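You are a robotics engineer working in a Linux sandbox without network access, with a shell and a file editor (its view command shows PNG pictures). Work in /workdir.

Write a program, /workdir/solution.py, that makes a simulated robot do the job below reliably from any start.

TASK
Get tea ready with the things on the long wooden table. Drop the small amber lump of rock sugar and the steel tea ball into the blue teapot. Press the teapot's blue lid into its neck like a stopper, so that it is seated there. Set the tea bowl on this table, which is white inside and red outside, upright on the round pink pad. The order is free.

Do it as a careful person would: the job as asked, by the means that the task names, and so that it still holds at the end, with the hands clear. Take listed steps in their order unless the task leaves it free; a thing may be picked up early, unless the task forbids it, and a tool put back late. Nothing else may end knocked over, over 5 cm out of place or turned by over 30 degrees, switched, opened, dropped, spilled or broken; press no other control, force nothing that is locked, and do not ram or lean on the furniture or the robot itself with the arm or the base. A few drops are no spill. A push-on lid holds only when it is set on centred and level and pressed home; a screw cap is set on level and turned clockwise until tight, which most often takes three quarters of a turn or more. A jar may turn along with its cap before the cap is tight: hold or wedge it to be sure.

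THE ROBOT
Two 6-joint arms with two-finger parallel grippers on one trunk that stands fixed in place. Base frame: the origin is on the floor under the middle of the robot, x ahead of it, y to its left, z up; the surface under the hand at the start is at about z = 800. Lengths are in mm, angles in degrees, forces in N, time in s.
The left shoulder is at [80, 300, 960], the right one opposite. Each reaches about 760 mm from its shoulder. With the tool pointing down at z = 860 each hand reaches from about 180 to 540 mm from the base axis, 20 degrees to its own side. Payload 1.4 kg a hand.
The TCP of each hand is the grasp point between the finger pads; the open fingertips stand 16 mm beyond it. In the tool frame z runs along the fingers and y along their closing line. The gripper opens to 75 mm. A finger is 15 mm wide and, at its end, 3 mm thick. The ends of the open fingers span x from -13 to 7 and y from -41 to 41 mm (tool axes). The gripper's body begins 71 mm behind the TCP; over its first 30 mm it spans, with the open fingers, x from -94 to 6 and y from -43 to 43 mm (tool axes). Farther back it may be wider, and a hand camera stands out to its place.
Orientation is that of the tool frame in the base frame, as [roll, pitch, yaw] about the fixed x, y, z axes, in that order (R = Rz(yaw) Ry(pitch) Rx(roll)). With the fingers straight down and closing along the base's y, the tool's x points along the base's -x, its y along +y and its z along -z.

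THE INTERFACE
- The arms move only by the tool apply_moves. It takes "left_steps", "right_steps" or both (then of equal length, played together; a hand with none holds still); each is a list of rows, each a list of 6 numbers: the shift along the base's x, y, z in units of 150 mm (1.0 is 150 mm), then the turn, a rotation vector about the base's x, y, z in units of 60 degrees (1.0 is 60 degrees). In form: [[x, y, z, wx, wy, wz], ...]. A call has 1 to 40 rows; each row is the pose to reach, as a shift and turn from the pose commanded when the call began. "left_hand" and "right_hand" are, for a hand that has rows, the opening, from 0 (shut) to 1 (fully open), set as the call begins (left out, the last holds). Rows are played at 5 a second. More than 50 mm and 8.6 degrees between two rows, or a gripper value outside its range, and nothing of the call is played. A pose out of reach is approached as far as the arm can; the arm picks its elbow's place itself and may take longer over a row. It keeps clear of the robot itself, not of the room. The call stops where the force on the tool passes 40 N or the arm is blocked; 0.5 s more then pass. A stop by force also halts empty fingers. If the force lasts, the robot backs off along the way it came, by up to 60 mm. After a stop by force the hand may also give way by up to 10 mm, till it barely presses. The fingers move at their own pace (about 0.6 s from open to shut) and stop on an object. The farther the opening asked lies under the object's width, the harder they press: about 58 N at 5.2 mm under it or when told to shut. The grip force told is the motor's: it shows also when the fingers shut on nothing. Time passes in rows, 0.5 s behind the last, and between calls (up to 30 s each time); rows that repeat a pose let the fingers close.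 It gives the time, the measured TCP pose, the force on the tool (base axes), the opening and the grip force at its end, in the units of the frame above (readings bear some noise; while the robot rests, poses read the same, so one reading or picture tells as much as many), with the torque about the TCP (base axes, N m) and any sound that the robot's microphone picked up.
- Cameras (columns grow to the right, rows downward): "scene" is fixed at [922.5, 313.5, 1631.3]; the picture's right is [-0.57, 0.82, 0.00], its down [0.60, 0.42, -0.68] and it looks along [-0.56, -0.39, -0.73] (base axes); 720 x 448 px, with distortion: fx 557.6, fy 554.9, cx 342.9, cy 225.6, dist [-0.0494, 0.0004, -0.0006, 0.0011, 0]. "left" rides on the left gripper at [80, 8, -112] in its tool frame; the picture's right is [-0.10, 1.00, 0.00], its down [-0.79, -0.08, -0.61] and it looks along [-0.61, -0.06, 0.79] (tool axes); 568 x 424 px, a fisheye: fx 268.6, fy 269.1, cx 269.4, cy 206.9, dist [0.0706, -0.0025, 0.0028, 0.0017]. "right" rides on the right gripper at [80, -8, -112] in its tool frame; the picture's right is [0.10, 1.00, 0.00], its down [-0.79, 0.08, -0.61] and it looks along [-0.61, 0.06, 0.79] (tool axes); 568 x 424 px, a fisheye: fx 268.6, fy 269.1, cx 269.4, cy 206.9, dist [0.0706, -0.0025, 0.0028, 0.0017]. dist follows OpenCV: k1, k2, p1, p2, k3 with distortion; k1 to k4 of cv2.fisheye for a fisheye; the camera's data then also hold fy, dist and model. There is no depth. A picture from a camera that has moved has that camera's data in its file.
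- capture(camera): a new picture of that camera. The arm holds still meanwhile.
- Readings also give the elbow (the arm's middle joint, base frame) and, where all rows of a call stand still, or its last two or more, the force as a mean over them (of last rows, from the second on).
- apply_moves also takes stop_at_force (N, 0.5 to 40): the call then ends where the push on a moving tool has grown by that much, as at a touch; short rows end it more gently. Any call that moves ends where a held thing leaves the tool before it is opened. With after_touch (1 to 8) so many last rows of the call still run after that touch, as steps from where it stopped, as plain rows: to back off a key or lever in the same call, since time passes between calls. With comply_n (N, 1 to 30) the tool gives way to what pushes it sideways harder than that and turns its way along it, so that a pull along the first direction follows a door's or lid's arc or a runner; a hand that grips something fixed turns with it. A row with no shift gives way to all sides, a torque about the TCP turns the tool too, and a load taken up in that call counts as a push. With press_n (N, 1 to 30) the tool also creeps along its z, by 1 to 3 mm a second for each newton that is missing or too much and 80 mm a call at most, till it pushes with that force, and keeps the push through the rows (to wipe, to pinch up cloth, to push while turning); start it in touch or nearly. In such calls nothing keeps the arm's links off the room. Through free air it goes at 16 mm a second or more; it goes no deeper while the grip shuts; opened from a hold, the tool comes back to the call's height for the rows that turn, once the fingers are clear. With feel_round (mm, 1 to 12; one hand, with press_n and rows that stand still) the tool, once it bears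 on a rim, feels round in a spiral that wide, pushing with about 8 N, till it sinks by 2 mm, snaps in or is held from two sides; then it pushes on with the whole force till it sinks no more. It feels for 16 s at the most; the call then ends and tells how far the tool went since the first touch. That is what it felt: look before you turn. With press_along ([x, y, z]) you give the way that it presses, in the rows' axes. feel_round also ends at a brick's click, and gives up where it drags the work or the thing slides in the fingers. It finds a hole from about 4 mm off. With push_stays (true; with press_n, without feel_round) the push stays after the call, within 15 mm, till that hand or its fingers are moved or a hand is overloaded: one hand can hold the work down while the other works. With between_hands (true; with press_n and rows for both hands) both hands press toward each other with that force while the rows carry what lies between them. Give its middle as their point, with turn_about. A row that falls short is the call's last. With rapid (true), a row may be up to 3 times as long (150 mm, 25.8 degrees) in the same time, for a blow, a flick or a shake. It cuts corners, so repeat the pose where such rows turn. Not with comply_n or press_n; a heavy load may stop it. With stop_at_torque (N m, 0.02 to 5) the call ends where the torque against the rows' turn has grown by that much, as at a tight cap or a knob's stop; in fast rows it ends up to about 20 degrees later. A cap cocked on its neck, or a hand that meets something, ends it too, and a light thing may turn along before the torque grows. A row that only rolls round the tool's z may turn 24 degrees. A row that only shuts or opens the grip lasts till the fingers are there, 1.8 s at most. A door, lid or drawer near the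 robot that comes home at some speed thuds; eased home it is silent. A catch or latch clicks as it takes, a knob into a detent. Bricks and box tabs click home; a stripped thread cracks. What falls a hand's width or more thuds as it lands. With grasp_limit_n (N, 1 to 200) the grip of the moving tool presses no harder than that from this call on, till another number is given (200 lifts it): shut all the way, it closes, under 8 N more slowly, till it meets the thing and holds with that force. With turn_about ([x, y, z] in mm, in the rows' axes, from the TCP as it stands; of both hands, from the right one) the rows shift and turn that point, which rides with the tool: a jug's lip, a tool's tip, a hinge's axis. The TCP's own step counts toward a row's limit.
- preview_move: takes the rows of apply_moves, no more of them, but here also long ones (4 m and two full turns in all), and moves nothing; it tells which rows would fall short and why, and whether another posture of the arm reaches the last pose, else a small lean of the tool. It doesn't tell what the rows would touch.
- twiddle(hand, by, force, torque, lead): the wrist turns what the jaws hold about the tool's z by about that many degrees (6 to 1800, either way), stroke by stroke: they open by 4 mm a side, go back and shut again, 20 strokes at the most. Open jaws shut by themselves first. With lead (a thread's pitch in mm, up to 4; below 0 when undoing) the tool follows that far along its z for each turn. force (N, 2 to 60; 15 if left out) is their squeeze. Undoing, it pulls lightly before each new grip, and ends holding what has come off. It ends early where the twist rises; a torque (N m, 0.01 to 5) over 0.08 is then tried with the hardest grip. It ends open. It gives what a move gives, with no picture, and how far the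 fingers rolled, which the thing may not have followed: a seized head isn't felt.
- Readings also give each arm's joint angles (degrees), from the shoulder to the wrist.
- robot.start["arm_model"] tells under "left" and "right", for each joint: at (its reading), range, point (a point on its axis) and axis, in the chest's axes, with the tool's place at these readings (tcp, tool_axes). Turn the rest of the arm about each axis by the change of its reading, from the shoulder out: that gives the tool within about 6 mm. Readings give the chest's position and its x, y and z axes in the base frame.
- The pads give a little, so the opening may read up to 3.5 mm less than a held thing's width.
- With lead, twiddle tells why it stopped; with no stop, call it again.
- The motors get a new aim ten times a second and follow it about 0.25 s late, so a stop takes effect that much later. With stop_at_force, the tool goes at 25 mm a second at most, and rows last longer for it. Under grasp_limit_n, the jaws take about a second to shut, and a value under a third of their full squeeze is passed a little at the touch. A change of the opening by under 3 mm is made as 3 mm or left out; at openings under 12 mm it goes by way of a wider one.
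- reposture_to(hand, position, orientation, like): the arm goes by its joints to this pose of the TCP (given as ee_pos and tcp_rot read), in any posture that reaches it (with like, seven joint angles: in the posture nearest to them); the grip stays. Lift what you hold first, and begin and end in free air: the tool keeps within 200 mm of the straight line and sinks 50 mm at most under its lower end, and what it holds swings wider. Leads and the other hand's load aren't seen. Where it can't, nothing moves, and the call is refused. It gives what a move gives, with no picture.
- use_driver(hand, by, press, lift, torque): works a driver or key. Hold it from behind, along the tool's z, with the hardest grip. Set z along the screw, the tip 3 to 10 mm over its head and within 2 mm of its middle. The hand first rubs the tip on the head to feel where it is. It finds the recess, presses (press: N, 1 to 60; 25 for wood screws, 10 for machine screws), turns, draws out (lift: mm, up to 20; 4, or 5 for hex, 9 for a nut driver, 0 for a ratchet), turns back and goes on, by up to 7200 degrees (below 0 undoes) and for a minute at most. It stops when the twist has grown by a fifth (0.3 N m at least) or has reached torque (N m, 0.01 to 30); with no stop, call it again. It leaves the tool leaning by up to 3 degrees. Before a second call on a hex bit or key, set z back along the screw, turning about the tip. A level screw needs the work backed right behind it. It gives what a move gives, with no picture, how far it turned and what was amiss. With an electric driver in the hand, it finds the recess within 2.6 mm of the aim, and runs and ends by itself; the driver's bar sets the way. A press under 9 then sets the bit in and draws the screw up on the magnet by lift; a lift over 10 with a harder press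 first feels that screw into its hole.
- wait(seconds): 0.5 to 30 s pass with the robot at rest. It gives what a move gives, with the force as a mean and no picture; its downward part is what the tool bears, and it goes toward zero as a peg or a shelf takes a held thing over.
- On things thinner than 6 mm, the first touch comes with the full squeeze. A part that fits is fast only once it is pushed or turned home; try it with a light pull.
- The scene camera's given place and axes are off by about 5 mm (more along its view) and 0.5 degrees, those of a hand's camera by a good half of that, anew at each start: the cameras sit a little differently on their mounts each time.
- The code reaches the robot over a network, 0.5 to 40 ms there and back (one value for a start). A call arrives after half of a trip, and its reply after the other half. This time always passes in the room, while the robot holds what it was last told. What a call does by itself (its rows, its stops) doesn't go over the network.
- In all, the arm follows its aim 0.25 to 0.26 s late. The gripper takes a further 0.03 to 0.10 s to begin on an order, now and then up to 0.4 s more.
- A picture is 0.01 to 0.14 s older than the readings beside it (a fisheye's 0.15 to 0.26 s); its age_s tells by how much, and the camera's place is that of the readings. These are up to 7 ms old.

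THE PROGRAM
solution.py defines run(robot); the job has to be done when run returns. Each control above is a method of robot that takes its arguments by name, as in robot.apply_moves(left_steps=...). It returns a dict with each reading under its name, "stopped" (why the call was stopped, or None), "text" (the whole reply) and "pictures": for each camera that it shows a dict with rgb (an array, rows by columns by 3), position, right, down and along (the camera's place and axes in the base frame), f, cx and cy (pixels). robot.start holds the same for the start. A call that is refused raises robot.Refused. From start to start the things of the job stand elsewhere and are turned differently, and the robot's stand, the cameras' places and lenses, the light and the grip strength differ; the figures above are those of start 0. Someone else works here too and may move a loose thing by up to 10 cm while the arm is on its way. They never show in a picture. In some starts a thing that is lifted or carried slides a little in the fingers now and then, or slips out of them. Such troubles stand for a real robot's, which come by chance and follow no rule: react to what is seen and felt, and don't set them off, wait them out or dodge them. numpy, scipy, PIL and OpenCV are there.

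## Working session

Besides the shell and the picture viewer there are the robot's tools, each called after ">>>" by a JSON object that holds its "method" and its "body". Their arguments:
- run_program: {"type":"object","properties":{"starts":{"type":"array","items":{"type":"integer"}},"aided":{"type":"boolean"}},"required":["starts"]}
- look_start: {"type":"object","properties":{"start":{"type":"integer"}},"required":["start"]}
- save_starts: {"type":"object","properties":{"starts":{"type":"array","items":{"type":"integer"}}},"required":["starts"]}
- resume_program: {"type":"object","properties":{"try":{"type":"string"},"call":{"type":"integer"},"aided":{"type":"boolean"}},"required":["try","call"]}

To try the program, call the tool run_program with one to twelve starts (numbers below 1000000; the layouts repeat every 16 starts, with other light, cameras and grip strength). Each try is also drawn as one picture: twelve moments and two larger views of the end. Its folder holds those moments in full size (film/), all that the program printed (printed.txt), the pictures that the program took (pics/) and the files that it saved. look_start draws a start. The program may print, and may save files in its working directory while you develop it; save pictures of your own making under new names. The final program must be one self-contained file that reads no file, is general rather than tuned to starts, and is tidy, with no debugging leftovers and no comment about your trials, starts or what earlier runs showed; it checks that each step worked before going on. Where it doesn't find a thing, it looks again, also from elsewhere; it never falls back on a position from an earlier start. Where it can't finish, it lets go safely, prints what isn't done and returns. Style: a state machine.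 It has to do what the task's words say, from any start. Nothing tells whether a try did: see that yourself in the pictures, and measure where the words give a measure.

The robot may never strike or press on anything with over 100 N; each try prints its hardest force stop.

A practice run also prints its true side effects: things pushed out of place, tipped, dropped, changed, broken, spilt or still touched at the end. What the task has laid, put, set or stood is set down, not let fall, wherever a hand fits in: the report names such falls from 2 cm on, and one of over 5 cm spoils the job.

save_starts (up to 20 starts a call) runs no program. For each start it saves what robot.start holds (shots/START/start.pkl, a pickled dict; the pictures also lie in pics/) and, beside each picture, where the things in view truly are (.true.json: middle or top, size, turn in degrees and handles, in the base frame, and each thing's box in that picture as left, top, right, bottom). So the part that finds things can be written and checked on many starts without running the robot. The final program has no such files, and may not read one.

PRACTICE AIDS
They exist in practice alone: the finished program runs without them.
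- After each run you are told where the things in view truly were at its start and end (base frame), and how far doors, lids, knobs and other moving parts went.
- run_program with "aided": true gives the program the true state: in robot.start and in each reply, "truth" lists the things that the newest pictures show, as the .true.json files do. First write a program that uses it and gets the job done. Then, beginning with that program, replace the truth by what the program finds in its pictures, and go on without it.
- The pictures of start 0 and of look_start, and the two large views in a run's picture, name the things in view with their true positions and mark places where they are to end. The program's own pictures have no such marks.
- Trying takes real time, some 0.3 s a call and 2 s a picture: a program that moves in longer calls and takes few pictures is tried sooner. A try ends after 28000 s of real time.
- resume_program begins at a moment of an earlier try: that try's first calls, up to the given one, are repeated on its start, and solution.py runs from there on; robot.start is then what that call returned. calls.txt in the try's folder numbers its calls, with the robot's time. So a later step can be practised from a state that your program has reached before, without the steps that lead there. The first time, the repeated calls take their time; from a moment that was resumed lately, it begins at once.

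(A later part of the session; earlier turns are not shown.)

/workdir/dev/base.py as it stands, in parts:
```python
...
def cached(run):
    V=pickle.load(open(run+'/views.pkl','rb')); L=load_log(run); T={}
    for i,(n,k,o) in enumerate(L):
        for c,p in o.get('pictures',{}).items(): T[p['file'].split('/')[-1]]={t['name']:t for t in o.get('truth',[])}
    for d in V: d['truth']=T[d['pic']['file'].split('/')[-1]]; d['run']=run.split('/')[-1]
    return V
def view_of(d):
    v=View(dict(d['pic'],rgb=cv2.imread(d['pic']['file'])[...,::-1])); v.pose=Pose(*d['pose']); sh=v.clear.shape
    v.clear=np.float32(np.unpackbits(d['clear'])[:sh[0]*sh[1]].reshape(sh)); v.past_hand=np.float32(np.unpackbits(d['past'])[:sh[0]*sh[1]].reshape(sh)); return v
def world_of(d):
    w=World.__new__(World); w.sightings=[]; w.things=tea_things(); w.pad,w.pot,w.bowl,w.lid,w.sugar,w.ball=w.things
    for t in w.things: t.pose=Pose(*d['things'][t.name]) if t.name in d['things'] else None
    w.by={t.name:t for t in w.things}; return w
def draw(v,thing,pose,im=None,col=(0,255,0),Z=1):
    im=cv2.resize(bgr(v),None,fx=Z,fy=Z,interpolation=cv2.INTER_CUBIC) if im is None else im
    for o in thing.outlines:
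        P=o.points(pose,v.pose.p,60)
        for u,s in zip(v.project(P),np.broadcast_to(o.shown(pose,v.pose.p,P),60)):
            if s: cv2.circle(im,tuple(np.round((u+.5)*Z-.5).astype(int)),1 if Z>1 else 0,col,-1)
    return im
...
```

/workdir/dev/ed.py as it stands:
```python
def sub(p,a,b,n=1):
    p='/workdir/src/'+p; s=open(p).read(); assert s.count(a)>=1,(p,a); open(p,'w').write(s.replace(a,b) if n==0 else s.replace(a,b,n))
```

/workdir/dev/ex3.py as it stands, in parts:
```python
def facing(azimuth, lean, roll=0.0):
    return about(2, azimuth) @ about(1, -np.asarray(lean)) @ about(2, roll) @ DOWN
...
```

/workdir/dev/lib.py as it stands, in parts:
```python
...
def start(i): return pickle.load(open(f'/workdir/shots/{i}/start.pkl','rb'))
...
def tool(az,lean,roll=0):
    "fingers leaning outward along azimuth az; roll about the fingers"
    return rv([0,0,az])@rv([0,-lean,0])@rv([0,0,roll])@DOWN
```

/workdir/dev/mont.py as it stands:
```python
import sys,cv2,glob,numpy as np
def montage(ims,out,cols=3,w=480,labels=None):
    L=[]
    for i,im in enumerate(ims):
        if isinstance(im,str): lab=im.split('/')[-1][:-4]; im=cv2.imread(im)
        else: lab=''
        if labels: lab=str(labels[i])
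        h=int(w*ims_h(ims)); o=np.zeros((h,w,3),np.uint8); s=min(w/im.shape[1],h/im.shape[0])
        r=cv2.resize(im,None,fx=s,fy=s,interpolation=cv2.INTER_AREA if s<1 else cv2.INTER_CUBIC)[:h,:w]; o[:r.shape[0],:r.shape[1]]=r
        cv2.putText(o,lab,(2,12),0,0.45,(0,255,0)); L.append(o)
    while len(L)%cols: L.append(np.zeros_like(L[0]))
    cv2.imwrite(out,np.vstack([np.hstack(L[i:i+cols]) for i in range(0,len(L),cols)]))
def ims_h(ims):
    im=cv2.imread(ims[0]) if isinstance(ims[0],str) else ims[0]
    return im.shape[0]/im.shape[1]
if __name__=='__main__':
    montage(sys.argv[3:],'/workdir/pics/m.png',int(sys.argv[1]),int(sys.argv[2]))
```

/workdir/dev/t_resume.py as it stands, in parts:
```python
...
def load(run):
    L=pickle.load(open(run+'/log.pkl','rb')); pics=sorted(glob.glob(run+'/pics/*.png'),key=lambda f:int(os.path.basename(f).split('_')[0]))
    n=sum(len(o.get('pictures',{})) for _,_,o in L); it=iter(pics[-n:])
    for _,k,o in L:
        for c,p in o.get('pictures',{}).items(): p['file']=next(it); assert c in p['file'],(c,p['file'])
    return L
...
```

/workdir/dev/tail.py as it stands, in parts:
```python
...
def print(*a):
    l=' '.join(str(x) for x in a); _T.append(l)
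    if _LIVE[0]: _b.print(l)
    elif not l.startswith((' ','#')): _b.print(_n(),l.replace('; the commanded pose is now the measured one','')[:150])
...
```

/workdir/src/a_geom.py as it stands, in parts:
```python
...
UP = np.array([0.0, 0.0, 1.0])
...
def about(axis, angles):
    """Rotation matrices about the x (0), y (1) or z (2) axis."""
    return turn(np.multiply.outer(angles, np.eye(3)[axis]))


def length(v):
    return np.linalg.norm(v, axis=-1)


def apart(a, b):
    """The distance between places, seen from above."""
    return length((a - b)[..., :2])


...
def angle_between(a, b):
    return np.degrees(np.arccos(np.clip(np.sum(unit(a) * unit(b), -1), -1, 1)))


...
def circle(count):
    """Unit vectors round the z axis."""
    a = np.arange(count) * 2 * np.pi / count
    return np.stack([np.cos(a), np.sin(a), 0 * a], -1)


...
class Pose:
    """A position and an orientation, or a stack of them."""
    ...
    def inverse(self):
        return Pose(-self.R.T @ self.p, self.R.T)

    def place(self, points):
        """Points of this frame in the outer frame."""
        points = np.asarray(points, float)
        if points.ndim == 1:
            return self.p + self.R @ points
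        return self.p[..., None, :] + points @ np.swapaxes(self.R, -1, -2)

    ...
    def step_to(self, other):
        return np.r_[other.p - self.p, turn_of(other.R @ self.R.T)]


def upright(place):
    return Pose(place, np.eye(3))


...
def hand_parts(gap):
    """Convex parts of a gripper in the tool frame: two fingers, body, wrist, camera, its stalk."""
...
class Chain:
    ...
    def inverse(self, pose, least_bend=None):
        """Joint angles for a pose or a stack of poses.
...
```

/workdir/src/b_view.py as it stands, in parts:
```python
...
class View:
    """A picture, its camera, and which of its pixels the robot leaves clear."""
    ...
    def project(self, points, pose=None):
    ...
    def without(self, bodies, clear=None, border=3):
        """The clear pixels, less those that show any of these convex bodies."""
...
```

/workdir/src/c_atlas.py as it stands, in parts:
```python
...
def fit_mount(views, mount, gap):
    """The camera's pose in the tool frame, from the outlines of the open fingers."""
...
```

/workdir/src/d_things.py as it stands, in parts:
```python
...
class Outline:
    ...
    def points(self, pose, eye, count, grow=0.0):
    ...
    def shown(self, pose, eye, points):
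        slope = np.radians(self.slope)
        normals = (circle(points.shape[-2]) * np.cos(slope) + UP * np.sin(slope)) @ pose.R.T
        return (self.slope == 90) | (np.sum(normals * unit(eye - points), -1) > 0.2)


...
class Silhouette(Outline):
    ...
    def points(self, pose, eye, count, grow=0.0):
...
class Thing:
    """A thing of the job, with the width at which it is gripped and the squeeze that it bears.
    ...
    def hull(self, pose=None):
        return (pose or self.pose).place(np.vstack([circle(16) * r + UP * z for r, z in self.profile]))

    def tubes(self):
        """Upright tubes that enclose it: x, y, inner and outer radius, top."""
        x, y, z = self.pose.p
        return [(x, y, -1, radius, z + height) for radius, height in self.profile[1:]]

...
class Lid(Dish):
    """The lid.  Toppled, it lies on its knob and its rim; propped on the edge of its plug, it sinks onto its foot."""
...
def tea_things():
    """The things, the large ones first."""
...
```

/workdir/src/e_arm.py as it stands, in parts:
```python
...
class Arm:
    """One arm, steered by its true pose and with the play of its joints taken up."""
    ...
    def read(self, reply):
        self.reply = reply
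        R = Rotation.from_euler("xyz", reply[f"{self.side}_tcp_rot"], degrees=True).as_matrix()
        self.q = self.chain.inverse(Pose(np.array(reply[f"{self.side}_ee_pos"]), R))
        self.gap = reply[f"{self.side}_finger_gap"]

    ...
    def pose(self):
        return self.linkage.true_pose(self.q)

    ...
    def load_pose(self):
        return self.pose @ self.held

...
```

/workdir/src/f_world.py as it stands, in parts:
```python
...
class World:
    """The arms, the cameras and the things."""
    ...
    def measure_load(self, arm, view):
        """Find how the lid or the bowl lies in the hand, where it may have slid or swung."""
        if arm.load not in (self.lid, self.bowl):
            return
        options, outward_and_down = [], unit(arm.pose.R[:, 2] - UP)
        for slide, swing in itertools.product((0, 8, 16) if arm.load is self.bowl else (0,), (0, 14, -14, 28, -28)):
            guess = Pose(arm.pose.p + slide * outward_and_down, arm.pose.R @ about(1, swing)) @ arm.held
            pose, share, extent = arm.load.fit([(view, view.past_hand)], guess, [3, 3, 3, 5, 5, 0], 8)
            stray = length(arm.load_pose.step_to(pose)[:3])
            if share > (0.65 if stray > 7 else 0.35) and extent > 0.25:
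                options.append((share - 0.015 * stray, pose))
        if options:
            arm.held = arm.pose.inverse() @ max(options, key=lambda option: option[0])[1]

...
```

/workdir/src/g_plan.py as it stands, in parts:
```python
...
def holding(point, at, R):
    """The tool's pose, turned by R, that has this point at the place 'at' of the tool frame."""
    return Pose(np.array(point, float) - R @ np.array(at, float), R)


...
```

>>> {"method": "run_program", "body": {"starts": [5011,5012], "aided": true}}

```text
start 5011: the program ran to its end; ended at 272 s after 153 calls; force stops 0; side effects: none; picture: runs/056_start5011/film.png
truly, at the start (base frame, mm): rock sugar lump middle [587.0, 213.0, 808.0], turned 61.0 degrees; teapot middle [446.0, 46.0, 858.0], turned 89.0 degrees; filled tea ball middle [477.0, 294.0, 832.0], turned -102.0 degrees; teapot lid middle [451.0, -220.0, 827.0], turned -122.0 degrees; tea bowl middle [290.0, 90.0, 827.0], turned 90.0 degrees; quilted pot pad middle [690.0, -15.0, 807.0]
truly, at the end (base frame, mm): teapot middle [446.0, 46.0, 858.0], turned 89.0 degrees; filled tea ball middle [473.0, 13.0, 835.0], turned -153.0 degrees; teapot lid middle [448.0, 43.0, 931.0], turned -86.0 degrees; tea bowl middle [682.0, -19.0, 842.0], turned 44.0 degrees; quilted pot pad middle [690.0, -15.0, 807.0]
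#77 Setback: the right arm has stopped: stopped in row 12 (right hand): the held thing left the tool
#153 END calls 154 cpu 36 MB 328

start 5012: the program ran to its end; ended at 245 s after 138 calls; force stops 0; side effects: none; picture: runs/056_start5012/film.png
truly, at the start (base frame, mm): rock sugar lump middle [656.0, 36.0, 808.0], turned 118.0 degrees; teapot middle [520.0, -254.0, 858.0], turned 90.0 degrees; filled tea ball middle [424.0, -67.0, 832.0], turned 21.0 degrees; teapot lid middle [416.0, -463.0, 827.0], turned -119.0 degrees; tea bowl middle [390.0, -258.0, 827.0], turned 90.0 degrees; quilted pot pad middle [790.0, -265.0, 807.0]
truly, at the end (base frame, mm): rock sugar lump middle [495.0, -263.0, 815.0], turned 95.0 degrees; teapot middle [520.0, -255.0, 858.0], turned 90.0 degrees; filled tea ball middle [553.0, -259.0, 836.0], turned -17.0 degrees; teapot lid middle [521.0, -260.0, 931.0], turned -89.0 degrees; tea bowl middle [750.0, -264.0, 842.0], turned 106.0 degrees; quilted pot pad middle [790.0, -265.0, 807.0]
#43 Setback: the sugar lies at another angle
#48 Setback: the sugar lies at another angle
#138 END calls 139 cpu 31 MB 359
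```

```bash
cd /workdir && sed -n '/STATE fetch sugar/,/STATE carry sugar/p' runs/056_start5012/trace.txt | cut -c1-170; sed -n '/STATE fetch tea bowl/,$p' runs/056_start5012/trace.txt | cut -c1-200;  sed -n '/STATE fetch lid/,/STATE press/p' runs/056_start5011/trace.txt | cut -c1-200; cat runs/055_start5011/pics/092_right.json; cat dev/t_load3.py
```

```text
#41 STATE fetch sugar
   #43 locate sugar 1 True [654.8  33.3 799.5]  [-1.3 -1.4 -0.6] (K 0.77 1.0) (0.83 0.73 1.0)
Setback: the sugar lies at another angle
#43 STATE recover sugar
#44 STATE choose sugar
#46 STATE fetch sugar
   #48 locate sugar 1 True [654.6  33.1 799.7]  [-0.1 -0.2  0.1] (K 0.90 1.0) (0.83 0.90 1.0)
Setback: the sugar lies at another angle
#48 STATE recover sugar
#49 STATE choose sugar
#51 STATE fetch sugar
   #53 locate sugar 1 True [654.7  33.  799.7]  [ 0.1 -0.2 -0. ] (K 0.87 1.0) (0.83 0.87 1.0)
   #55 locate sugar 1 True [654.3  32.7 799.8]  [-0.5 -0.2  0.1] (K 0.75 1.0) (0.83 0.75 1.0) (0.53 0.83 1.0)
   #60 locate sugar 1 True [652.4  31.  800.3]  [-1.9 -1.7  0.5] (K 0.87 1.0) (0.83 0.88 1.0) (0.83 0.87 1.0) (0.61 0.73 1.0)
   #62 grip right 0 -> 23.9 7.3 [648.   28.6 818.5] lean 48
#63 STATE carry sugar
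#113 STATE fetch tea bowl
   #115 locate tea bowl 1 True [ 389.1 -259.4  799.9]  [-2.7 -1.8  0. ] (K 0.95 0.7) (0.74 0.92 0.7)
   #117 locate tea bowl 1 True [ 389.2 -259.   799.6]  [ 0.1  0.4 -0.3] (K 0.82 0.6) (0.71 0.74 0.6)
   #120 locate tea bowl 1 True [ 389.2 -259.1  799.6]  [ 0.  -0.1  0. ] (K 0.87 0.4) (0.45 0.28 0.3 @370,-383)
   #121 grip right 0 -> 6.4 31.6 [ 358.6 -217.7  844.5] lean 45
#122 STATE carry tea bowl
   #124 load None [-1.7  2.1  0.9  0.3  2.3 -1.5] at [ 388.1 -256.3  832.6] tilt 2.9 fits 0.20 0.37 0.33 0.93 0.24
#124 STATE set_down tea bowl
   #125 stage [ 379.8 -397.7  826.7] miss [-4.4  2.3 -4.6]
   #126 stage [ 512.2 -460.9  837.5] miss [-3.   5.  -4.1]
   #127 stage [ 657.8 -464.1  851.8] miss [ 0.1  2.  -1.4]
   #128 stage [ 749.6 -263.7  849.4] miss [ 1.5  2.6 -3.9]
   #129 locate pad 1 True [ 784.4 -271.1  800.8]  [-3.6 -6.4  2.1] (K 0.57 0.4) (0.68 0.70 0.4) (0.53 0.68 0.4) (0.41 0.33 0.4 @809,-253)
   #129 load None [ 0.   0.4  0.1 -0.3 -0.1  0.4] at [ 749.5 -263.7  849.3] tilt 1.2 fits 0.20 0.48 0.18 0.95 0.20
   #131 settled [ 1.8  0.4  5.3  0.3 -1.  -0.1]
   #133 load None [-1.4  0.1  1.2  0.5 -1.6  0.3] at [ 750.6 -264.8  816.4] tilt 1.9 fits 0.35 0.40 0.28 0.93 0.28
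   #134 grip right 32 -> 32.2 0.1 [ 710.5 -236.2  861.8] lean 47
   #136 locate tea bowl 1 True [ 749.1 -265.9  815.6]  [-1.6 -1.1 -0.8] (K 0.53 1.0) (0.81 0.52 1.0)
#136 STATE choose tea bowl
END calls 139 cpu 31 MB 359
#62 STATE fetch lid
   #64 locate lid 1 True [ 447.7 -216.7  800.6]  [-2.   3.5 -0.4] (K 0.63 1.0) (0.83 0.65 1.0)
   #66 locate lid 1 True [ 446.8 -216.9  801.4]  [-0.9 -0.2  0.9] (K 0.47 1.0) (0.81 0.55 1.0)
   #72 locate lid 1 True [ 447.  -217.4  801.2]  [ 0.2 -0.4 -0.2] (K 0.58 0.9) (0.69 0.57 0.9)
   #73 grip right 0 -> 20.9 50.0 [ 443.8 -216.6  846.3] lean 28
#74 STATE carry lid
   #76 load None [-2.9  0.4  1.3  0.3 -3.3 -0.2] at [ 446.4 -216.9  832.6] tilt 2.8 fits 0.84 0.80 0.86 0.17 0.26
#76 STATE seat lid
  #77 !! stopped in row 12 (right hand): the held thing left the tool; the commanded pose is now the measured one ['heard: thud']
Setback: the right arm has stopped: stopped in row 12 (right hand): the held thing left the tool; the commanded pose is now the measured one
#77 STATE recover lid
   #78 grip right 30 -> 30.0 0.1 [ 473.3 -100.6  993.9] lean 26
#79 STATE choose lid
#81 STATE search lid
   #92 covered False
   #92 locate lid 5 True [ 437.5 -123.   801.7]   (0.91 0.80 3.8) (0.68 0.85 3.4) (0.67 0.85 2.8) (0.66 0.85 2.8)
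#92 STATE fetch lid
   #94 locate lid 1 True [ 437.  -123.5  800.7]  [-0.5 -0.5 -1. ] (K 0.67 1.0) (0.82 0.63 1.0)
   #96 locate lid 1 True [ 436.7 -124.   801.2]  [-0.4 -0.5  0.5] (K 0.52 1.0) (0.74 0.60 1.0)
   #99 locate lid 1 True [ 437.1 -123.5  800. ]  [ 0.4  0.5 -1.2] (K 0.55 0.9) (0.72 0.49 0.9)
   #102 grip right 0 -> 20.9 50.5 [ 434.7 -127.2  845.9] lean 28
#103 STATE carry lid
   #105 load None [-1.4  0.2 -0.2  0.2 -2.8 -0.1] at [ 436.  -123.7  834.1] tilt 2.4 fits 0.86 0.80 0.82 0.46 0.33
#105 STATE seat lid
   #107 look 513 [ 1.3  0.9 -3.3 -0.5 -0.1  0.1]
   #107 locate teapot 1 True [441.8  45.9 800.4]  [-0.7 -1.1 -1.3] (K 0.61 1.4) (0.52 0.38 0.6 @474,76)
   #107 load None [ 0.   0.2  0.1 -0.3  0.2  0.1] at [444.   48.7 944.3] tilt 0.8 fits 0.78 0.70 0.26 0.41 0.24
   #112 locate teapot 1 True [442.2  45.9 800.3]  [ 0.4  0.  -0.1] (K 0.55 1.0) (0.56 0.39 0.5 @483,80) (0.50 0.56 1.0)
   #112 load None [-0.5  0.   0.9 -0.  -0.6  0. ] at [439.9  46.  926.1] tilt 0.4 fits 0.72 0.62 0.72 0.44 0.28
   #116 locate teapot 1 True [442.1  45.8 800.6]  [-0.1 -0.1  0.3] (K 0.60 0.9) (0.50 0.58 0.9) (0.47 0.48 0.4 @478,88)
   #116 load None [ 0.1 -0.2  0.  -0.1  0.3  0. ] at [439.7  44.  918.9] tilt 0.7 fits 0.76 0.72 0.33 0.37 0.26
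   #120 locate teapot 1 True [442.3  46.1 800.1]  [ 0.2  0.3 -0.5] (K 0.45 1.0) (0.54 0.52 1.0) (0.53 0.28 1.2 @415,19)
   #120 load None [-3.1  0.4  2.1 -0.1 -4.1  0. ] at [445.9  49.1 903.6] tilt 4.8 fits 0.47 0.41 0.51 0.23 0.26
#120 STATE press lid
{"position": [329.0, -250.8, 939.8], "right": [-0.2699, 0.9623, -0.0343], "down": [0.3867, 0.141, 0.9113], "along": [0.8818, 0.2327, -0.4102], "f": 268.6, "cx": 269.4, "cy": 206.9, "fy": 269.1, "dist": [0.0706, -0.0025, 0.0028, 0.0017], "model": "fisheye", "age_s": 0.167}exec(open('/workdir/dev/base.py').read())
class A:
    load_pose=Arm.load_pose
for run in sorted(glob.glob('/workdir/runs/'+sys.argv[1]+'/views.pkl')):
  run=run[:-10]; out=[]
  for d in cached(run):
    if d['load']=='tea bowl' and d['tool']:
        w=world_of(d); v=view_of(d); a=A(); a.pose=Pose(*d['tool']); a.held=Pose(*d['held']); a.load=w.bowl; b=a.load_pose; t0=time.time()
        w.measure_load(a,v); out.append('%d:%s z%.0f t%.0f'%(d['call'],b.step_to(a.load_pose)[:3].round().astype(int),a.load_pose.p[2],a.load_pose.tilt))
  print(run[-13:],' | '.join(out).replace('  ',' '),'%.1fs'%(time.time()-t0),flush=True)
```

```bash
cd /workdir && cat > dev/t_load5.py <<'EOF'
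exec(open('/workdir/dev/base.py').read())
R='/workdir/runs/055_start5011/pics/'
def V(n):
    j=json.load(open(R+n+'.json')); return View(dict(j,rgb=cv2.imread(R+n+'.png')[...,::-1]))
st=start(3); arm=Arm(type('F',(),{'start':st})(),'right')
mount=fit_mount([V('011_right'),V('013_right'),V('000_right')],arm.linkage.mount,75)
class A: load_pose=Arm.load_pose
w=World.__new__(World); w.things=tea_things(); w.pad,w.pot,w.bowl,w.lid,w.sugar,w.ball=w.things
a=A(); a.load=w.lid; a.held=holding((0,0,44),(-2.5,0,3),facing(0,28)).inverse()
fit0=Thing.fit; log=[]
def fit(self,views,pose,*r):
    o=fit0(self,views,pose,*r); log.append(o); return o
Thing.fit=fit
ims=[];labs=[]
for n in '092 094 100 102 112 119 123'.split():
    v=V(n+'_right'); a.pose=v.given@mount.inverse(); v.pose=mount; v.past_hand=v.without(hand_parts(20)[:4]); v.pose=v.given
    b=a.load_pose; log.clear(); w.measure_load(a,v)
    print(n,'knob in tool',a.held.place([0,0,44]),'lean %.0f'%angle_between(a.held.R[:,2],-UP),'step',b.step_to(a.load_pose),'tilt %.0f'%a.load_pose.tilt,'foot',a.load_pose.p)
    for p,s,e in log: print('     share %.2f ext %.2f stray %.1f'%(s,e,length(b.step_to(p)[:3])),'knob',(a.pose.inverse()@p).place([0,0,44]),'lean %.0f'%angle_between((a.pose.inverse()@p).R[:,2],-UP))
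    im=draw(v,w.lid,a.load_pose,Z=2)
    for u in v.project(Lid.UNDERSIDE[1].points(a.load_pose,v.pose.p,20)): cv2.circle(im,tuple(np.round(u*2).astype(int)),1,(0,255,255),-1)
    ims.append(im[80:560,260:800]); labs.append(n)
montage(ims,'/workdir/pics/m.png',4,480,labs)
EOF
python3 dev/t_load5.py
```

```text
092 knob in tool [ 5.26  0.08 14.09] lean 25 step [  0.32   0.61 -13.38   0.86  -2.54  -0.  ] tilt 3 foot [ 454.17 -218.08  814.96]
     share 0.83 ext 0.90 stray 13.4 knob [ 5.26  0.08 14.09] lean 25
     share 0.76 ext 0.90 stray 12.3 knob [ 5.29  0.13 12.71] lean 27
     share 0.16 ext 0.85 stray 7.9 knob [0.6  1.49 6.72] lean 19
     share 0.16 ext 0.95 stray 8.5 knob [-3.44  2.26  8.98] lean 43
     share 0.04 ext 0.75 stray 21.2 knob [-2.03  3.57  0.71] lean 1
094 knob in tool [ 5.32  0.08 14.71] lean 21 step [ 2.58  2.57 -0.43  3.15 -3.18 -0.  ] tilt 5 foot [452.6   48.65 934.  ]
     share 0.83 ext 0.90 stray 3.7 knob [ 5.32  0.08 14.71] lean 21
     share 0.34 ext 0.98 stray 9.2 knob [5.73 0.96 8.88] lean 32
     share 0.78 ext 0.90 stray 5.1 knob [ 5.35  0.06 15.78] lean 20
     share 0.22 ext 1.00 stray 27.0 knob [ 9.45 -4.75  8.7 ] lean 52
     share 0.27 ext 0.85 stray 18.2 knob [ 9.75  5.38 21.13] lean 3
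100 knob in tool [ 4.96  0.72 15.77] lean 21 step [ 0.53  0.75 -0.84 -0.3  -0.65 -0.  ] tilt 1 foot [440.36  42.32 919.93]
     share 0.49 ext 0.88 stray 1.2 knob [ 4.96  0.72 15.77] lean 21
     share 0.65 ext 0.90 stray 13.1 knob [20.85 -4.48  3.56] lean 13
     share 0.28 ext 0.83 stray 6.9 knob [ 9.19  0.22 13.96] lean 7
     share 0.38 ext 1.00 stray 24.9 knob [17.77  2.7  10.1 ] lean 36
     share 0.08 ext 0.82 stray 23.7 knob [ 4.24  3.11 18.47] lean 8
102 knob in tool [ 4.74  0.85 15.87] lean 21 step [ 0.15  0.17 -0.01 -0.12 -0.09 -0.  ] tilt 1 foot [440.69  41.41 917.23]
     share 0.57 ext 0.88 stray 0.2 knob [ 4.74  0.85 15.87] lean 21
     share 0.61 ext 0.90 stray 12.5 knob [20.36 -3.59  5.04] lean 12
     share 0.25 ext 0.85 stray 6.8 knob [ 8.86 -1.61 13.39] lean 7
     share 0.32 ext 1.00 stray 24.8 knob [17.42  2.99  9.75] lean 35
     share 0.06 ext 0.78 stray 28.4 knob [-1.68  6.4  15.19] lean 8
112 knob in tool [ 1.83  0.41 15.31] lean 3 step [ 10.75  14.4    3.82  16.98 -11.54   0.21] tilt 19 foot [435.78  40.55 940.22]
     share 0.47 ext 0.85 stray 4.6 knob [12.1  -4.48 15.48] lean 11
     share 0.33 ext 1.00 stray 14.5 knob [ 7.85  0.94 17.79] lean 37
     share 0.77 ext 0.80 stray 18.4 knob [ 1.83  0.41 15.31] lean 3
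     share 0.15 ext 1.00 stray 25.7 knob [10.31  1.67 16.05] lean 48
     share 0.69 ext 0.80 stray 18.9 knob [ 2.25  0.48 15.98] lean 3
119 knob in tool [ 5.9  -0.24 14.83] lean 9 step [ -1.02 -10.13  -1.44  -7.95   1.96  -0.66] tilt 5 foot [330.63 -23.4  795.07]
     share 0.75 ext 0.85 stray 9.7 knob [ 6.26 -0.1  15.46] lean 8
     share 0.86 ext 0.83 stray 10.3 knob [ 5.9  -0.24 14.83] lean 9
     share 0.33 ext 0.82 stray 2.8 knob [18.02 -0.02 19.26] lean 18
     share 0.27 ext 0.92 stray 19.7 knob [ 2.67  0.04 14.1 ] lean 25
     share 0.03 ext 0.67 stray 28.7 knob [-5.53  0.41 14.39] lean 28
123 knob in tool [ 6.06 -0.29 15.02] lean 9 step [ 0.12  0.7  -0.15  1.06 -0.17  0.93] tilt 6 foot [332.07 -24.86 817.93]
     share 0.80 ext 0.83 stray 0.4 knob [ 5.92 -0.27 14.57] lean 9
     share 0.88 ext 0.83 stray 1.3 knob [ 5.47 -0.31 13.75] lean 10
     share 0.92 ext 0.85 stray 0.7 knob [ 6.06 -0.29 15.02] lean 9
     share 0.18 ext 1.00 stray 27.6 knob [ 7.08 10.9  15.06] lean 44
     share 0.07 ext 0.72 stray 27.8 knob [-0.5   1.12 15.37] lean 20
```

View /workdir/pics/m.png

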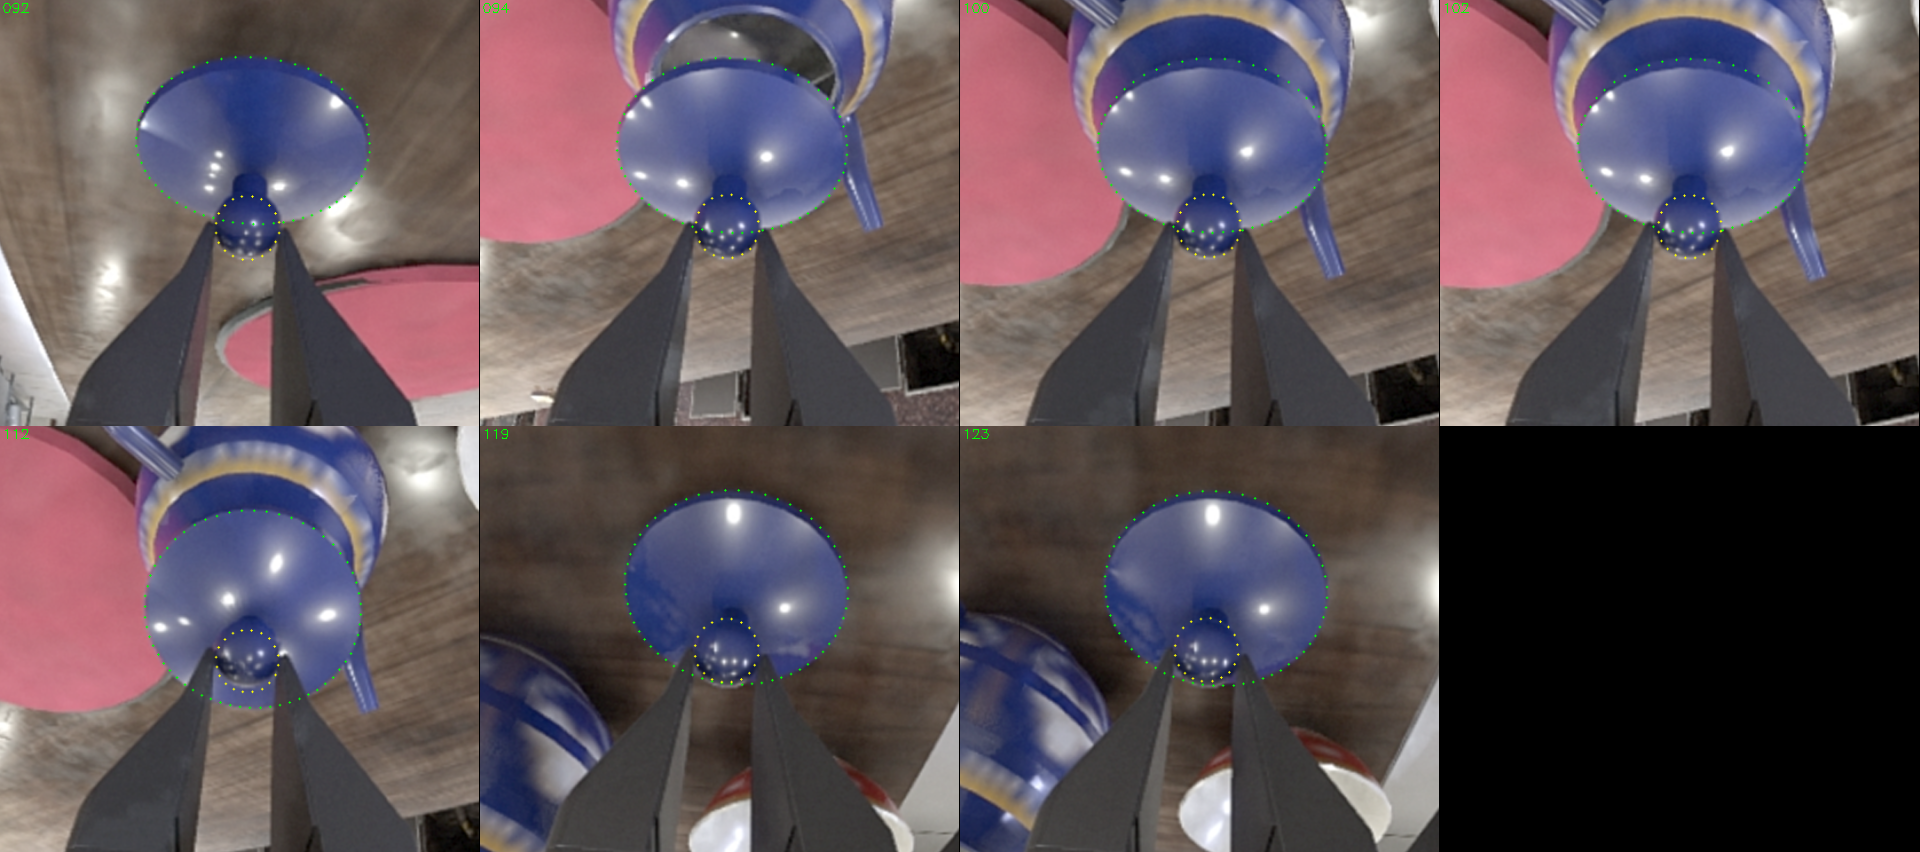

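```bash
cd /workdir && grep -c "lies at another angle" runs/0[2-5]*/trace.txt | grep -v ":0"; ls runs/*/views.pkl | wc -l; cat > dev/t_load6.py <<'EOF'
exec(open('/workdir/dev/base.py').read())
class A: load_pose=Arm.load_pose
fit0=Thing.fit; log=[]
def fit(self,views,pose,*r):
    o=fit0(self,views,pose,*r); log.append(o); return o
Thing.fit=fit
n=0
for run in sorted(glob.glob('/workdir/runs/'+sys.argv[1]+'/views.pkl')):
  run=run[:-10]
  try: D=cached(run)
  except Exception as e: continue
  for d in D:
    if d['load'] in ('lid','tea bowl') and d['tool']:
        w=world_of(d); v=view_of(d); a=A(); a.pose=Pose(*d['tool']); a.held=Pose(*d['held']); a.load=w.by[d['load']]; b=a.load_pose; pin=a.held.inverse().p; log.clear()
        w.measure_load(a,v); n+=1
        ch=[]
        for new in (0,1):
            o=[]
            for i,(p,s,e) in enumerate(log):
                st=length(p.p-b.p)
                if new: st=max(st,length(p.place(pin)-b.place(pin)))
                if s>(.65 if st>7 else .35) and e>.25: o.append((s-.015*st,i))
            ch.append(log[max(o)[1]] if o else (b,0,0))
        if length(ch[0][0].p-ch[1][0].p)>2.5 or length(ch[0][0].p-b.p)>7:
            print(run[-13:],d['call'],d['load'],'|'.join(' share %.2f foot %s grip %s '%(s,(p.p-b.p).round(),((p.place(pin)-b.place(pin))@a.pose.R).round()) for p,s,e in ch),flush=True)
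print(n)
EOF
timeout 560 python3 dev/t_load6.py '0*'
```

```text
runs/035_start68/trace.txt:2
runs/038_start2004/trace.txt:1
runs/048_start13/trace.txt:1
runs/048_start14/trace.txt:1
runs/048_start6/trace.txt:2
runs/048_start8/trace.txt:1
runs/056_start5012/trace.txt:2
68
ns/015_start3 128 tea bowl  share 0.98 foot [ 1.  9. -7.] grip [ 2. -0.  8.] | share 0.98 foot [ 1.  9. -7.] grip [ 2. -0.  8.] 
ns/016_start3 121 tea bowl  share 0.97 foot [1. 5. 4.] grip [-2. -1.  2.] | share 0.97 foot [1. 5. 4.] grip [-2. -1.  2.] 
ns/017_start4 121 tea bowl  share 0.95 foot [7. 3. 4.] grip [4. 1. 3.] | share 0.95 foot [7. 3. 4.] grip [4. 1. 3.] 
ns/017_start5 102 tea bowl  share 0.95 foot [3. 3. 6.] grip [-3. -2. -1.] | share 0.95 foot [3. 3. 6.] grip [-3. -2. -1.] 
ns/017_start5 105 tea bowl  share 0.95 foot [-2.  2.  1.] grip [-3. -2. -2.] | share 0.92 foot [ 0.  2. -1.] grip [0. 0. 1.] 
ns/017_start6 138 tea bowl  share 0.37 foot [ 1. -4. -0.] grip [-1. -8. -2.] | share 0.00 foot [0. 0. 0.] grip [0. 0. 0.] 
ns/017_start6 140 tea bowl  share 0.90 foot [  4. -17.   5.] grip [15. -8. -0.] | share 0.90 foot [  4. -17.   5.] grip [15. -8. -0.] 
ns/031_start5 163 tea bowl  share 0.95 foot [-14.  -2.  10.] grip [-10.  -0. -12.] | share 0.95 foot [-14.  -2.  10.] grip [-10.  -0. -12.] 
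ns/033_start5 23 lid  share 0.83 foot [ 2.  1. -8.] grip [4. 1. 7.] | share 0.83 foot [ 2.  1. -8.] grip [4. 1. 7.] 
s/035_start68 111 tea bowl  share 0.91 foot [ 3.  4. -7.] grip [2. 2. 7.] | share 0.91 foot [ 3.  4. -7.] grip [2. 2. 7.] 
s/035_start70 107 tea bowl  share 0.86 foot [ 3. -1. -1.] grip [-2.  4.  4.] | share 1.00 foot [-5. 13. -5.] grip [-6.  4.  9.] 
s/037_start74 81 lid  share 0.69 foot [-4. -5.  3.] grip [ 2. -0. -5.] | share 0.69 foot [-4. -5.  3.] grip [ 2. -0. -5.] 
s/037_start74 90 lid  share 0.56 foot [ 0. -1. -0.] grip [ 3. -3. -1.] | share 0.60 foot [ 4.  3. -3.] grip [ 1. -3.  3.] 
s/037_start75 111 tea bowl  share 0.93 foot [-1.  0. -5.] grip [ 1. -1.  5.] | share 0.95 foot [ 3.  2. -6.] grip [3. 1. 6.] 
038_start2000 106 tea bowl  share 0.98 foot [-1. -0.  0.] grip [-3. -1.  2.] | share 0.98 foot [ 3.  1. -1.] grip [-0.  2.  3.] 
038_start2001 84 lid  share 0.51 foot [1. 0. 0.] grip [-4.  1.  0.] | share 0.69 foot [-14.  -7.   2.] grip [12. -1. -5.] 
038_start2003 117 tea bowl  share 0.83 foot [2. 1. 2.] grip [-3. -2.  2.] | share 1.00 foot [ -6. -13.  -2.] grip [-6. -3.  8.] 
042_start3007 75 lid  share 0.71 foot [ -2.   1. -12.] grip [7. 0. 9.] | share 0.71 foot [ -2.   1. -12.] grip [7. 0. 9.] 
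042_start3007 115 tea bowl  share 0.98 foot [  5.  -1. -13.] grip [ 9.  1. 10.] | share 0.98 foot [  5.  -1. -13.] grip [ 9.  1. 10.] 
042_start3007 122 tea bowl  share 1.00 foot [  5.  -4. -11.] grip [ 9.  1. 10.] | share 1.00 foot [  5.  -4. -11.] grip [ 9.  1. 10.] 
042_start3007 125 tea bowl  share 0.89 foot [  4.  -3. -13.] grip [ 9.  1. 10.] | share 0.89 foot [  4.  -3. -13.] grip [ 9.  1. 10.] 
042_start3007 127 tea bowl  share 0.91 foot [  5.  -3. -13.] grip [12.  0.  9.] | share 0.91 foot [  5.  -3. -13.] grip [12.  0.  9.] 
042_start3007 133 tea bowl  share 0.96 foot [  5.  -3. -11.] grip [ 9.  1. 10.] | share 0.96 foot [  5.  -3. -11.] grip [ 9.  1. 10.] 
042_start3007 136 tea bowl  share 0.96 foot [  5.  -3. -13.] grip [12. -0.  9.] | share 0.96 foot [  5.  -3. -13.] grip [12. -0.  9.] 
042_start3007 138 tea bowl  share 0.94 foot [  4.  -2. -13.] grip [ 9.  1. 10.] | share 0.94 foot [  4.  -2. -13.] grip [ 9.  1. 10.] 
042_start3007 143 tea bowl  share 0.85 foot [  4.  -4. -11.] grip [ 9.  1. 10.] | share 0.85 foot [  4.  -4. -11.] grip [ 9.  1. 10.] 
042_start3007 146 tea bowl  share 0.85 foot [  4.  -3. -12.] grip [ 9.  1. 10.] | share 0.85 foot [  4.  -3. -12.] grip [ 9.  1. 10.] 
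042_start3007 148 tea bowl  share 0.85 foot [  4.  -2. -13.] grip [ 9.  1. 10.] | share 0.85 foot [  4.  -2. -13.] grip [ 9.  1. 10.] 
042_start3007 154 tea bowl  share 0.89 foot [  4.  -4. -11.] grip [ 9.  1. 10.] | share 0.89 foot [  4.  -4. -11.] grip [ 9.  1. 10.] 
042_start3007 157 tea bowl  share 0.89 foot [ 3. -6. -8.] grip [12.  1.  6.] | share 0.89 foot [ 3. -6. -8.] grip [12.  1.  6.] 
420
```

```bash
cd /workdir && cat > dev/t_load7.py <<'EOF'
exec(open('/workdir/dev/base.py').read())
rows=[]
for run in sorted(glob.glob('/workdir/runs/'+sys.argv[1]+'/views.pkl')):
  run=run[:-10]
  try: D=cached(run)
  except Exception as e: continue
  for d in D:
    if d['load']=='lid' and d['tool']:
        w=world_of(d); v=view_of(d); tool=Pose(*d['tool']); held=Pose(*d['held']); b=tool@held; pin=held.inverse().p
        if w.pot.pose is None or apart(b.p,w.pot.pose.p)>30: continue
        o=w.pot.outlines[1]; ring=o.points(w.pot.pose,v.pose.p,36); segs=np.stack([ring,np.roll(ring,1,0)],1)[o.shown(w.pot.pose,v.pose.p,ring)]
        r=[]
        for clear in (v.past_hand,v.without(segs,v.past_hand),v.without(segs,v.past_hand,5)):
            f=[]
            for swing in (0,14,-14,28,-28):
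                p,s,e=w.lid.fit([(v,clear)],Pose(tool.p,tool.R@about(1,swing))@held,[3,3,3,5,5,0],8)
                f.append(np.r_[s,e,p.p-b.p,(p.place(pin)-b.place(pin))@tool.R,p.tilt])
            r.append(f)
        rows.append((run[-13:],d['call'],b.p[2]-904,np.array(r)))
pickle.dump(rows,open('/tmp/l7.pkl','wb')); print(len(rows))
EOF
timeout 560 python3 dev/t_load7.py '0*'; cat > /tmp/l7.py <<'EOF'
import pickle,numpy as np
np.set_printoptions(suppress=True,precision=2,linewidth=200)
R=pickle.load(open('/tmp/l7.pkl','rb'))
for k in range(3):
  for new in (0,1):
    ch=[];marg=[];sh=[];none=0
    for run,c,h,r in R:
        f=r[k]; st=np.linalg.norm(f[:,2:5],axis=1)
        if new: st=np.maximum(st,np.linalg.norm(f[:,5:8],axis=1))
        sc=np.where((f[:,0]>np.where(st>7,.65,.35))&(f[:,1]>.25),f[:,0]-.015*st,-1)
        if sc.max()<0: none+=1; continue
        i=sc.argmax(); ch.append(st[i]); sh.append(f[i,0])
        far=(st>9)&(f[:,1]>.25)
        if far.any(): marg.append((round(f[far,0].max(),2),run,c,round(h)))
    print(k,new,'none',none,'stray pct',np.percentile(ch,[50,90,99,100]),'share',np.percentile(sh,[5,50]),'far>.55:',sum(m[0]>.55 for m in marg),'far>.65:',sum(m[0]>.65 for m in marg),[(float(m[0]),)+m[1:] for m in sorted(marg)[-4:]])
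EOF
python3 /tmp/l7.py
```

```text
237
0 0 none 0 stray pct [ 1.06  2.68  4.91 12.11] share [0.51 0.72] far>.55: 5 far>.65: 3 [(0.58, 's/037_start74', 73, 34), (0.68, '038_start2001', 89, 1), (0.69, '038_start2001', 84, 2), (0.71, '042_start3007', 75, 44)]
0 1 none 0 stray pct [ 1.08  3.87  6.63 15.86] share [0.51 0.72] far>.55: 5 far>.65: 3 [(0.58, 's/037_start74', 73, 34), (0.68, '038_start2001', 89, 1), (0.69, '038_start2001', 84, 2), (0.71, '042_start3007', 75, 44)]
1 0 none 0 stray pct [ 1.06  2.43  6.25 12.11] share [0.49 0.73] far>.55: 2 far>.65: 1 [(0.54, '038_start2005', 79, 44), (0.54, 'ns/016_start3', 74, 27), (0.58, 's/037_start74', 73, 34), (0.71, '042_start3007', 75, 44)]
1 1 none 0 stray pct [ 1.08  3.89  6.45 12.11] share [0.49 0.73] far>.55: 2 far>.65: 1 [(0.54, '038_start2005', 79, 44), (0.54, 'ns/016_start3', 74, 27), (0.58, 's/037_start74', 73, 34), (0.71, '042_start3007', 75, 44)]
2 0 none 0 stray pct [ 1.01  2.73  5.12 12.11] share [0.5  0.72] far>.55: 3 far>.65: 1 [(0.54, '038_start2005', 79, 44), (0.56, 'ns/016_start3', 74, 27), (0.58, 's/037_start74', 73, 34), (0.71, '042_start3007', 75, 44)]
2 1 none 0 stray pct [ 1.06  3.9   5.93 12.11] share [0.5  0.72] far>.55: 3 far>.65: 1 [(0.54, '038_start2005', 79, 44), (0.56, 'ns/016_start3', 74, 27), (0.58, 's/037_start74', 73, 34), (0.71, '042_start3007', 75, 44)]
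```

```bash
cd /workdir && cat > /tmp/e14.py <<'EOF'
exec(open('/workdir/dev/ed.py').read())
sub('d_things.py','''    def tubes(self):
        wings =''','''    def shoulder(self, eye):
        """Short lines along the edge of its blue shoulder, as far as that faces the eye."""
        points = self.outlines[1].points(self.pose, eye, 36)
        return np.stack([points, np.roll(points, 1, 0)], 1)[self.outlines[1].shown(self.pose, eye, points)]

    def tubes(self):
        wings =''')
sub('f_world.py','''        """Find how the lid or the bowl lies in the hand, where it may have slid or swung."""
        if arm.load not in (self.lid, self.bowl):
            return
''','''        """Find how the lid or the bowl lies in the hand, where it may have slid or swung.

        The edge of the teapot's shoulder is left out, as it looks like the lid's.
        """
        if arm.load not in (self.lid, self.bowl):
            return
        clear = view.without(self.pot.shoulder(view.pose.p) if arm.load is self.lid else [], view.past_hand)
''')
sub('f_world.py','''arm.load.fit([(view, view.past_hand)], guess''','''arm.load.fit([(view, clear)], guess''')
EOF
python3 /tmp/e14.py && python3 - <<'EOF'
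s=open('/workdir/dev/t_load5.py').read()
s=s.replace("    b=a.load_pose;","""    w.pot.pose=upright(np.array([442.,46,800]))
    if n in ('094','100','102','112'):
        cl=v.without([w.lid.hull(a.load_pose)],v.past_hand); w.pot.pose,sh,ex=w.pot.fit([(v,cl)],w.pot.pose,[8,8,8,1,1,0],14); print('pot',w.pot.pose.p,sh)
    b=a.load_pose;""")
open('/workdir/dev/t_load5.py','w').write(s)
EOF
python3 dev/t_load5.py | sed -n 7,34p
```

```text
pot [444.02  49.8  797.01] 0.6363636363636364
094 knob in tool [ 5.32  0.08 14.71] lean 21 step [ 2.58  2.57 -0.43  3.15 -3.18 -0.  ] tilt 5 foot [452.6   48.65 934.  ]
     share 0.83 ext 0.90 stray 3.7 knob [ 5.32  0.08 14.71] lean 21
     share 0.34 ext 0.98 stray 9.2 knob [5.73 0.96 8.88] lean 32
     share 0.78 ext 0.90 stray 5.1 knob [ 5.35  0.06 15.78] lean 20
     share 0.22 ext 0.98 stray 27.0 knob [ 9.45 -4.75  8.7 ] lean 52
     share 0.27 ext 0.85 stray 18.2 knob [ 9.75  5.38 21.13] lean 3
pot [445.14  46.95 802.22] 0.6545454545454545
100 knob in tool [ 4.99  0.67 15.7 ] lean 21 step [ 0.48  0.71 -0.78 -0.25 -0.58 -0.  ] tilt 2 foot [440.31  42.29 919.99]
     share 0.42 ext 0.83 stray 1.2 knob [ 4.99  0.67 15.7 ] lean 21
     share 0.31 ext 0.85 stray 7.8 knob [ 7.18  6.31 10.56] lean 27
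     share 0.25 ext 0.80 stray 7.8 knob [ 9.59  0.36 14.43] lean 5
     share 0.17 ext 0.97 stray 21.7 knob [ 9.49 10.42 15.31] lean 47
     share 0.15 ext 0.80 stray 16.7 knob [13.74  3.93 17.01] lean 11
pot [444.69  45.96 800.99] 0.625
102 knob in tool [ 1.55  0.11 16.66] lean 24 step [ 0.79  0.71  0.39 -1.89  2.71  0.  ] tilt 3 foot [441.29  41.91 917.69]
     share 0.53 ext 0.85 stray 1.1 knob [ 1.55  0.11 16.66] lean 24
     share 0.44 ext 0.83 stray 4.2 knob [ 4.61  2.22 12.73] lean 24
     share 0.16 ext 0.83 stray 8.1 knob [ 8.85 -0.75 15.34] lean 5
     share 0.26 ext 0.95 stray 21.1 knob [ 5.66  8.8  16.42] lean 49
     share 0.07 ext 0.75 stray 29.2 knob [-1.81  7.57 16.79] lean 8
pot [443.63  47.35 799.89] 0.5909090909090909
112 knob in tool [ 1.75  0.19 15.17] lean 3 step [ 10.09  13.77   3.51  18.68 -14.13   0.29] tilt 19 foot [435.71  40.45 940.34]
     share 0.27 ext 0.82 stray 6.8 knob [-2.01  6.51 15.32] lean 21
     share 0.27 ext 0.98 stray 18.9 knob [17.16  2.82 12.7 ] lean 28
     share 0.78 ext 0.75 stray 17.4 knob [ 1.75  0.19 15.17] lean 3
     share 0.12 ext 1.00 stray 25.2 knob [ 8.81 -2.32 16.47] lean 49
     share 0.72 ext 0.77 stray 18.1 knob [ 2.19  0.32 16.  ] lean 3
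```

```bash
cd /workdir; tail -32 runs/055_start5012/calls.txt | awk '{printf "%s:%s:%s  ",$1,$2,substr($4,1,1)} END{print ""}'; python3 - <<'EOF'
import sys,glob,os,json; sys.path.insert(0,'dev')
import cv2,numpy as np
from mont import montage
f=sorted(glob.glob('runs/055_start5012/pics/*right.png'))[-8:]
ims=[(255*(cv2.imread(a)/255.)**.75).astype(np.uint8) for a in f]
for a in f: print(os.path.basename(a),json.load(open(a[:-4]+'.json'))['position'])
montage(ims,'pics/m.png',4,480,[os.path.basename(a) for a in f])
EOF
```

```text
105:179.1:a  106:180.0:a  107:180.1:c  108:183.4:a  109:184.9:a  110:184.9:c  111:185.0:c  112:188.4:a  113:191.8:a  114:194.2:a  115:197.3:a  116:197.3:c  117:197.8:c  118:197.9:c  119:199.8:a  120:199.8:c  121:201.4:a  122:203.1:a  123:203.1:c  124:204.8:a  125:204.8:c  126:204.9:c  127:206.3:a  128:206.3:c  129:208.3:a  130:210.0:a  131:210.0:c  132:211.9:a  133:214.2:a  134:214.2:c  135:220.1:a  136:220.1:c  
139_right.png [620.4, -330.7, 930.8]
141_right.png [620.4, -330.7, 930.8]
143_right.png [610.2, -346.6, 940.3]
146_right.png [615.8, -351.5, 909.2]
149_right.png [616.3, -351.1, 932.4]
151_right.png [612.7, -349.2, 950.0]
154_right.png [612.0, -347.7, 906.3]
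157_right.png [577.6, -373.4, 961.8]
```

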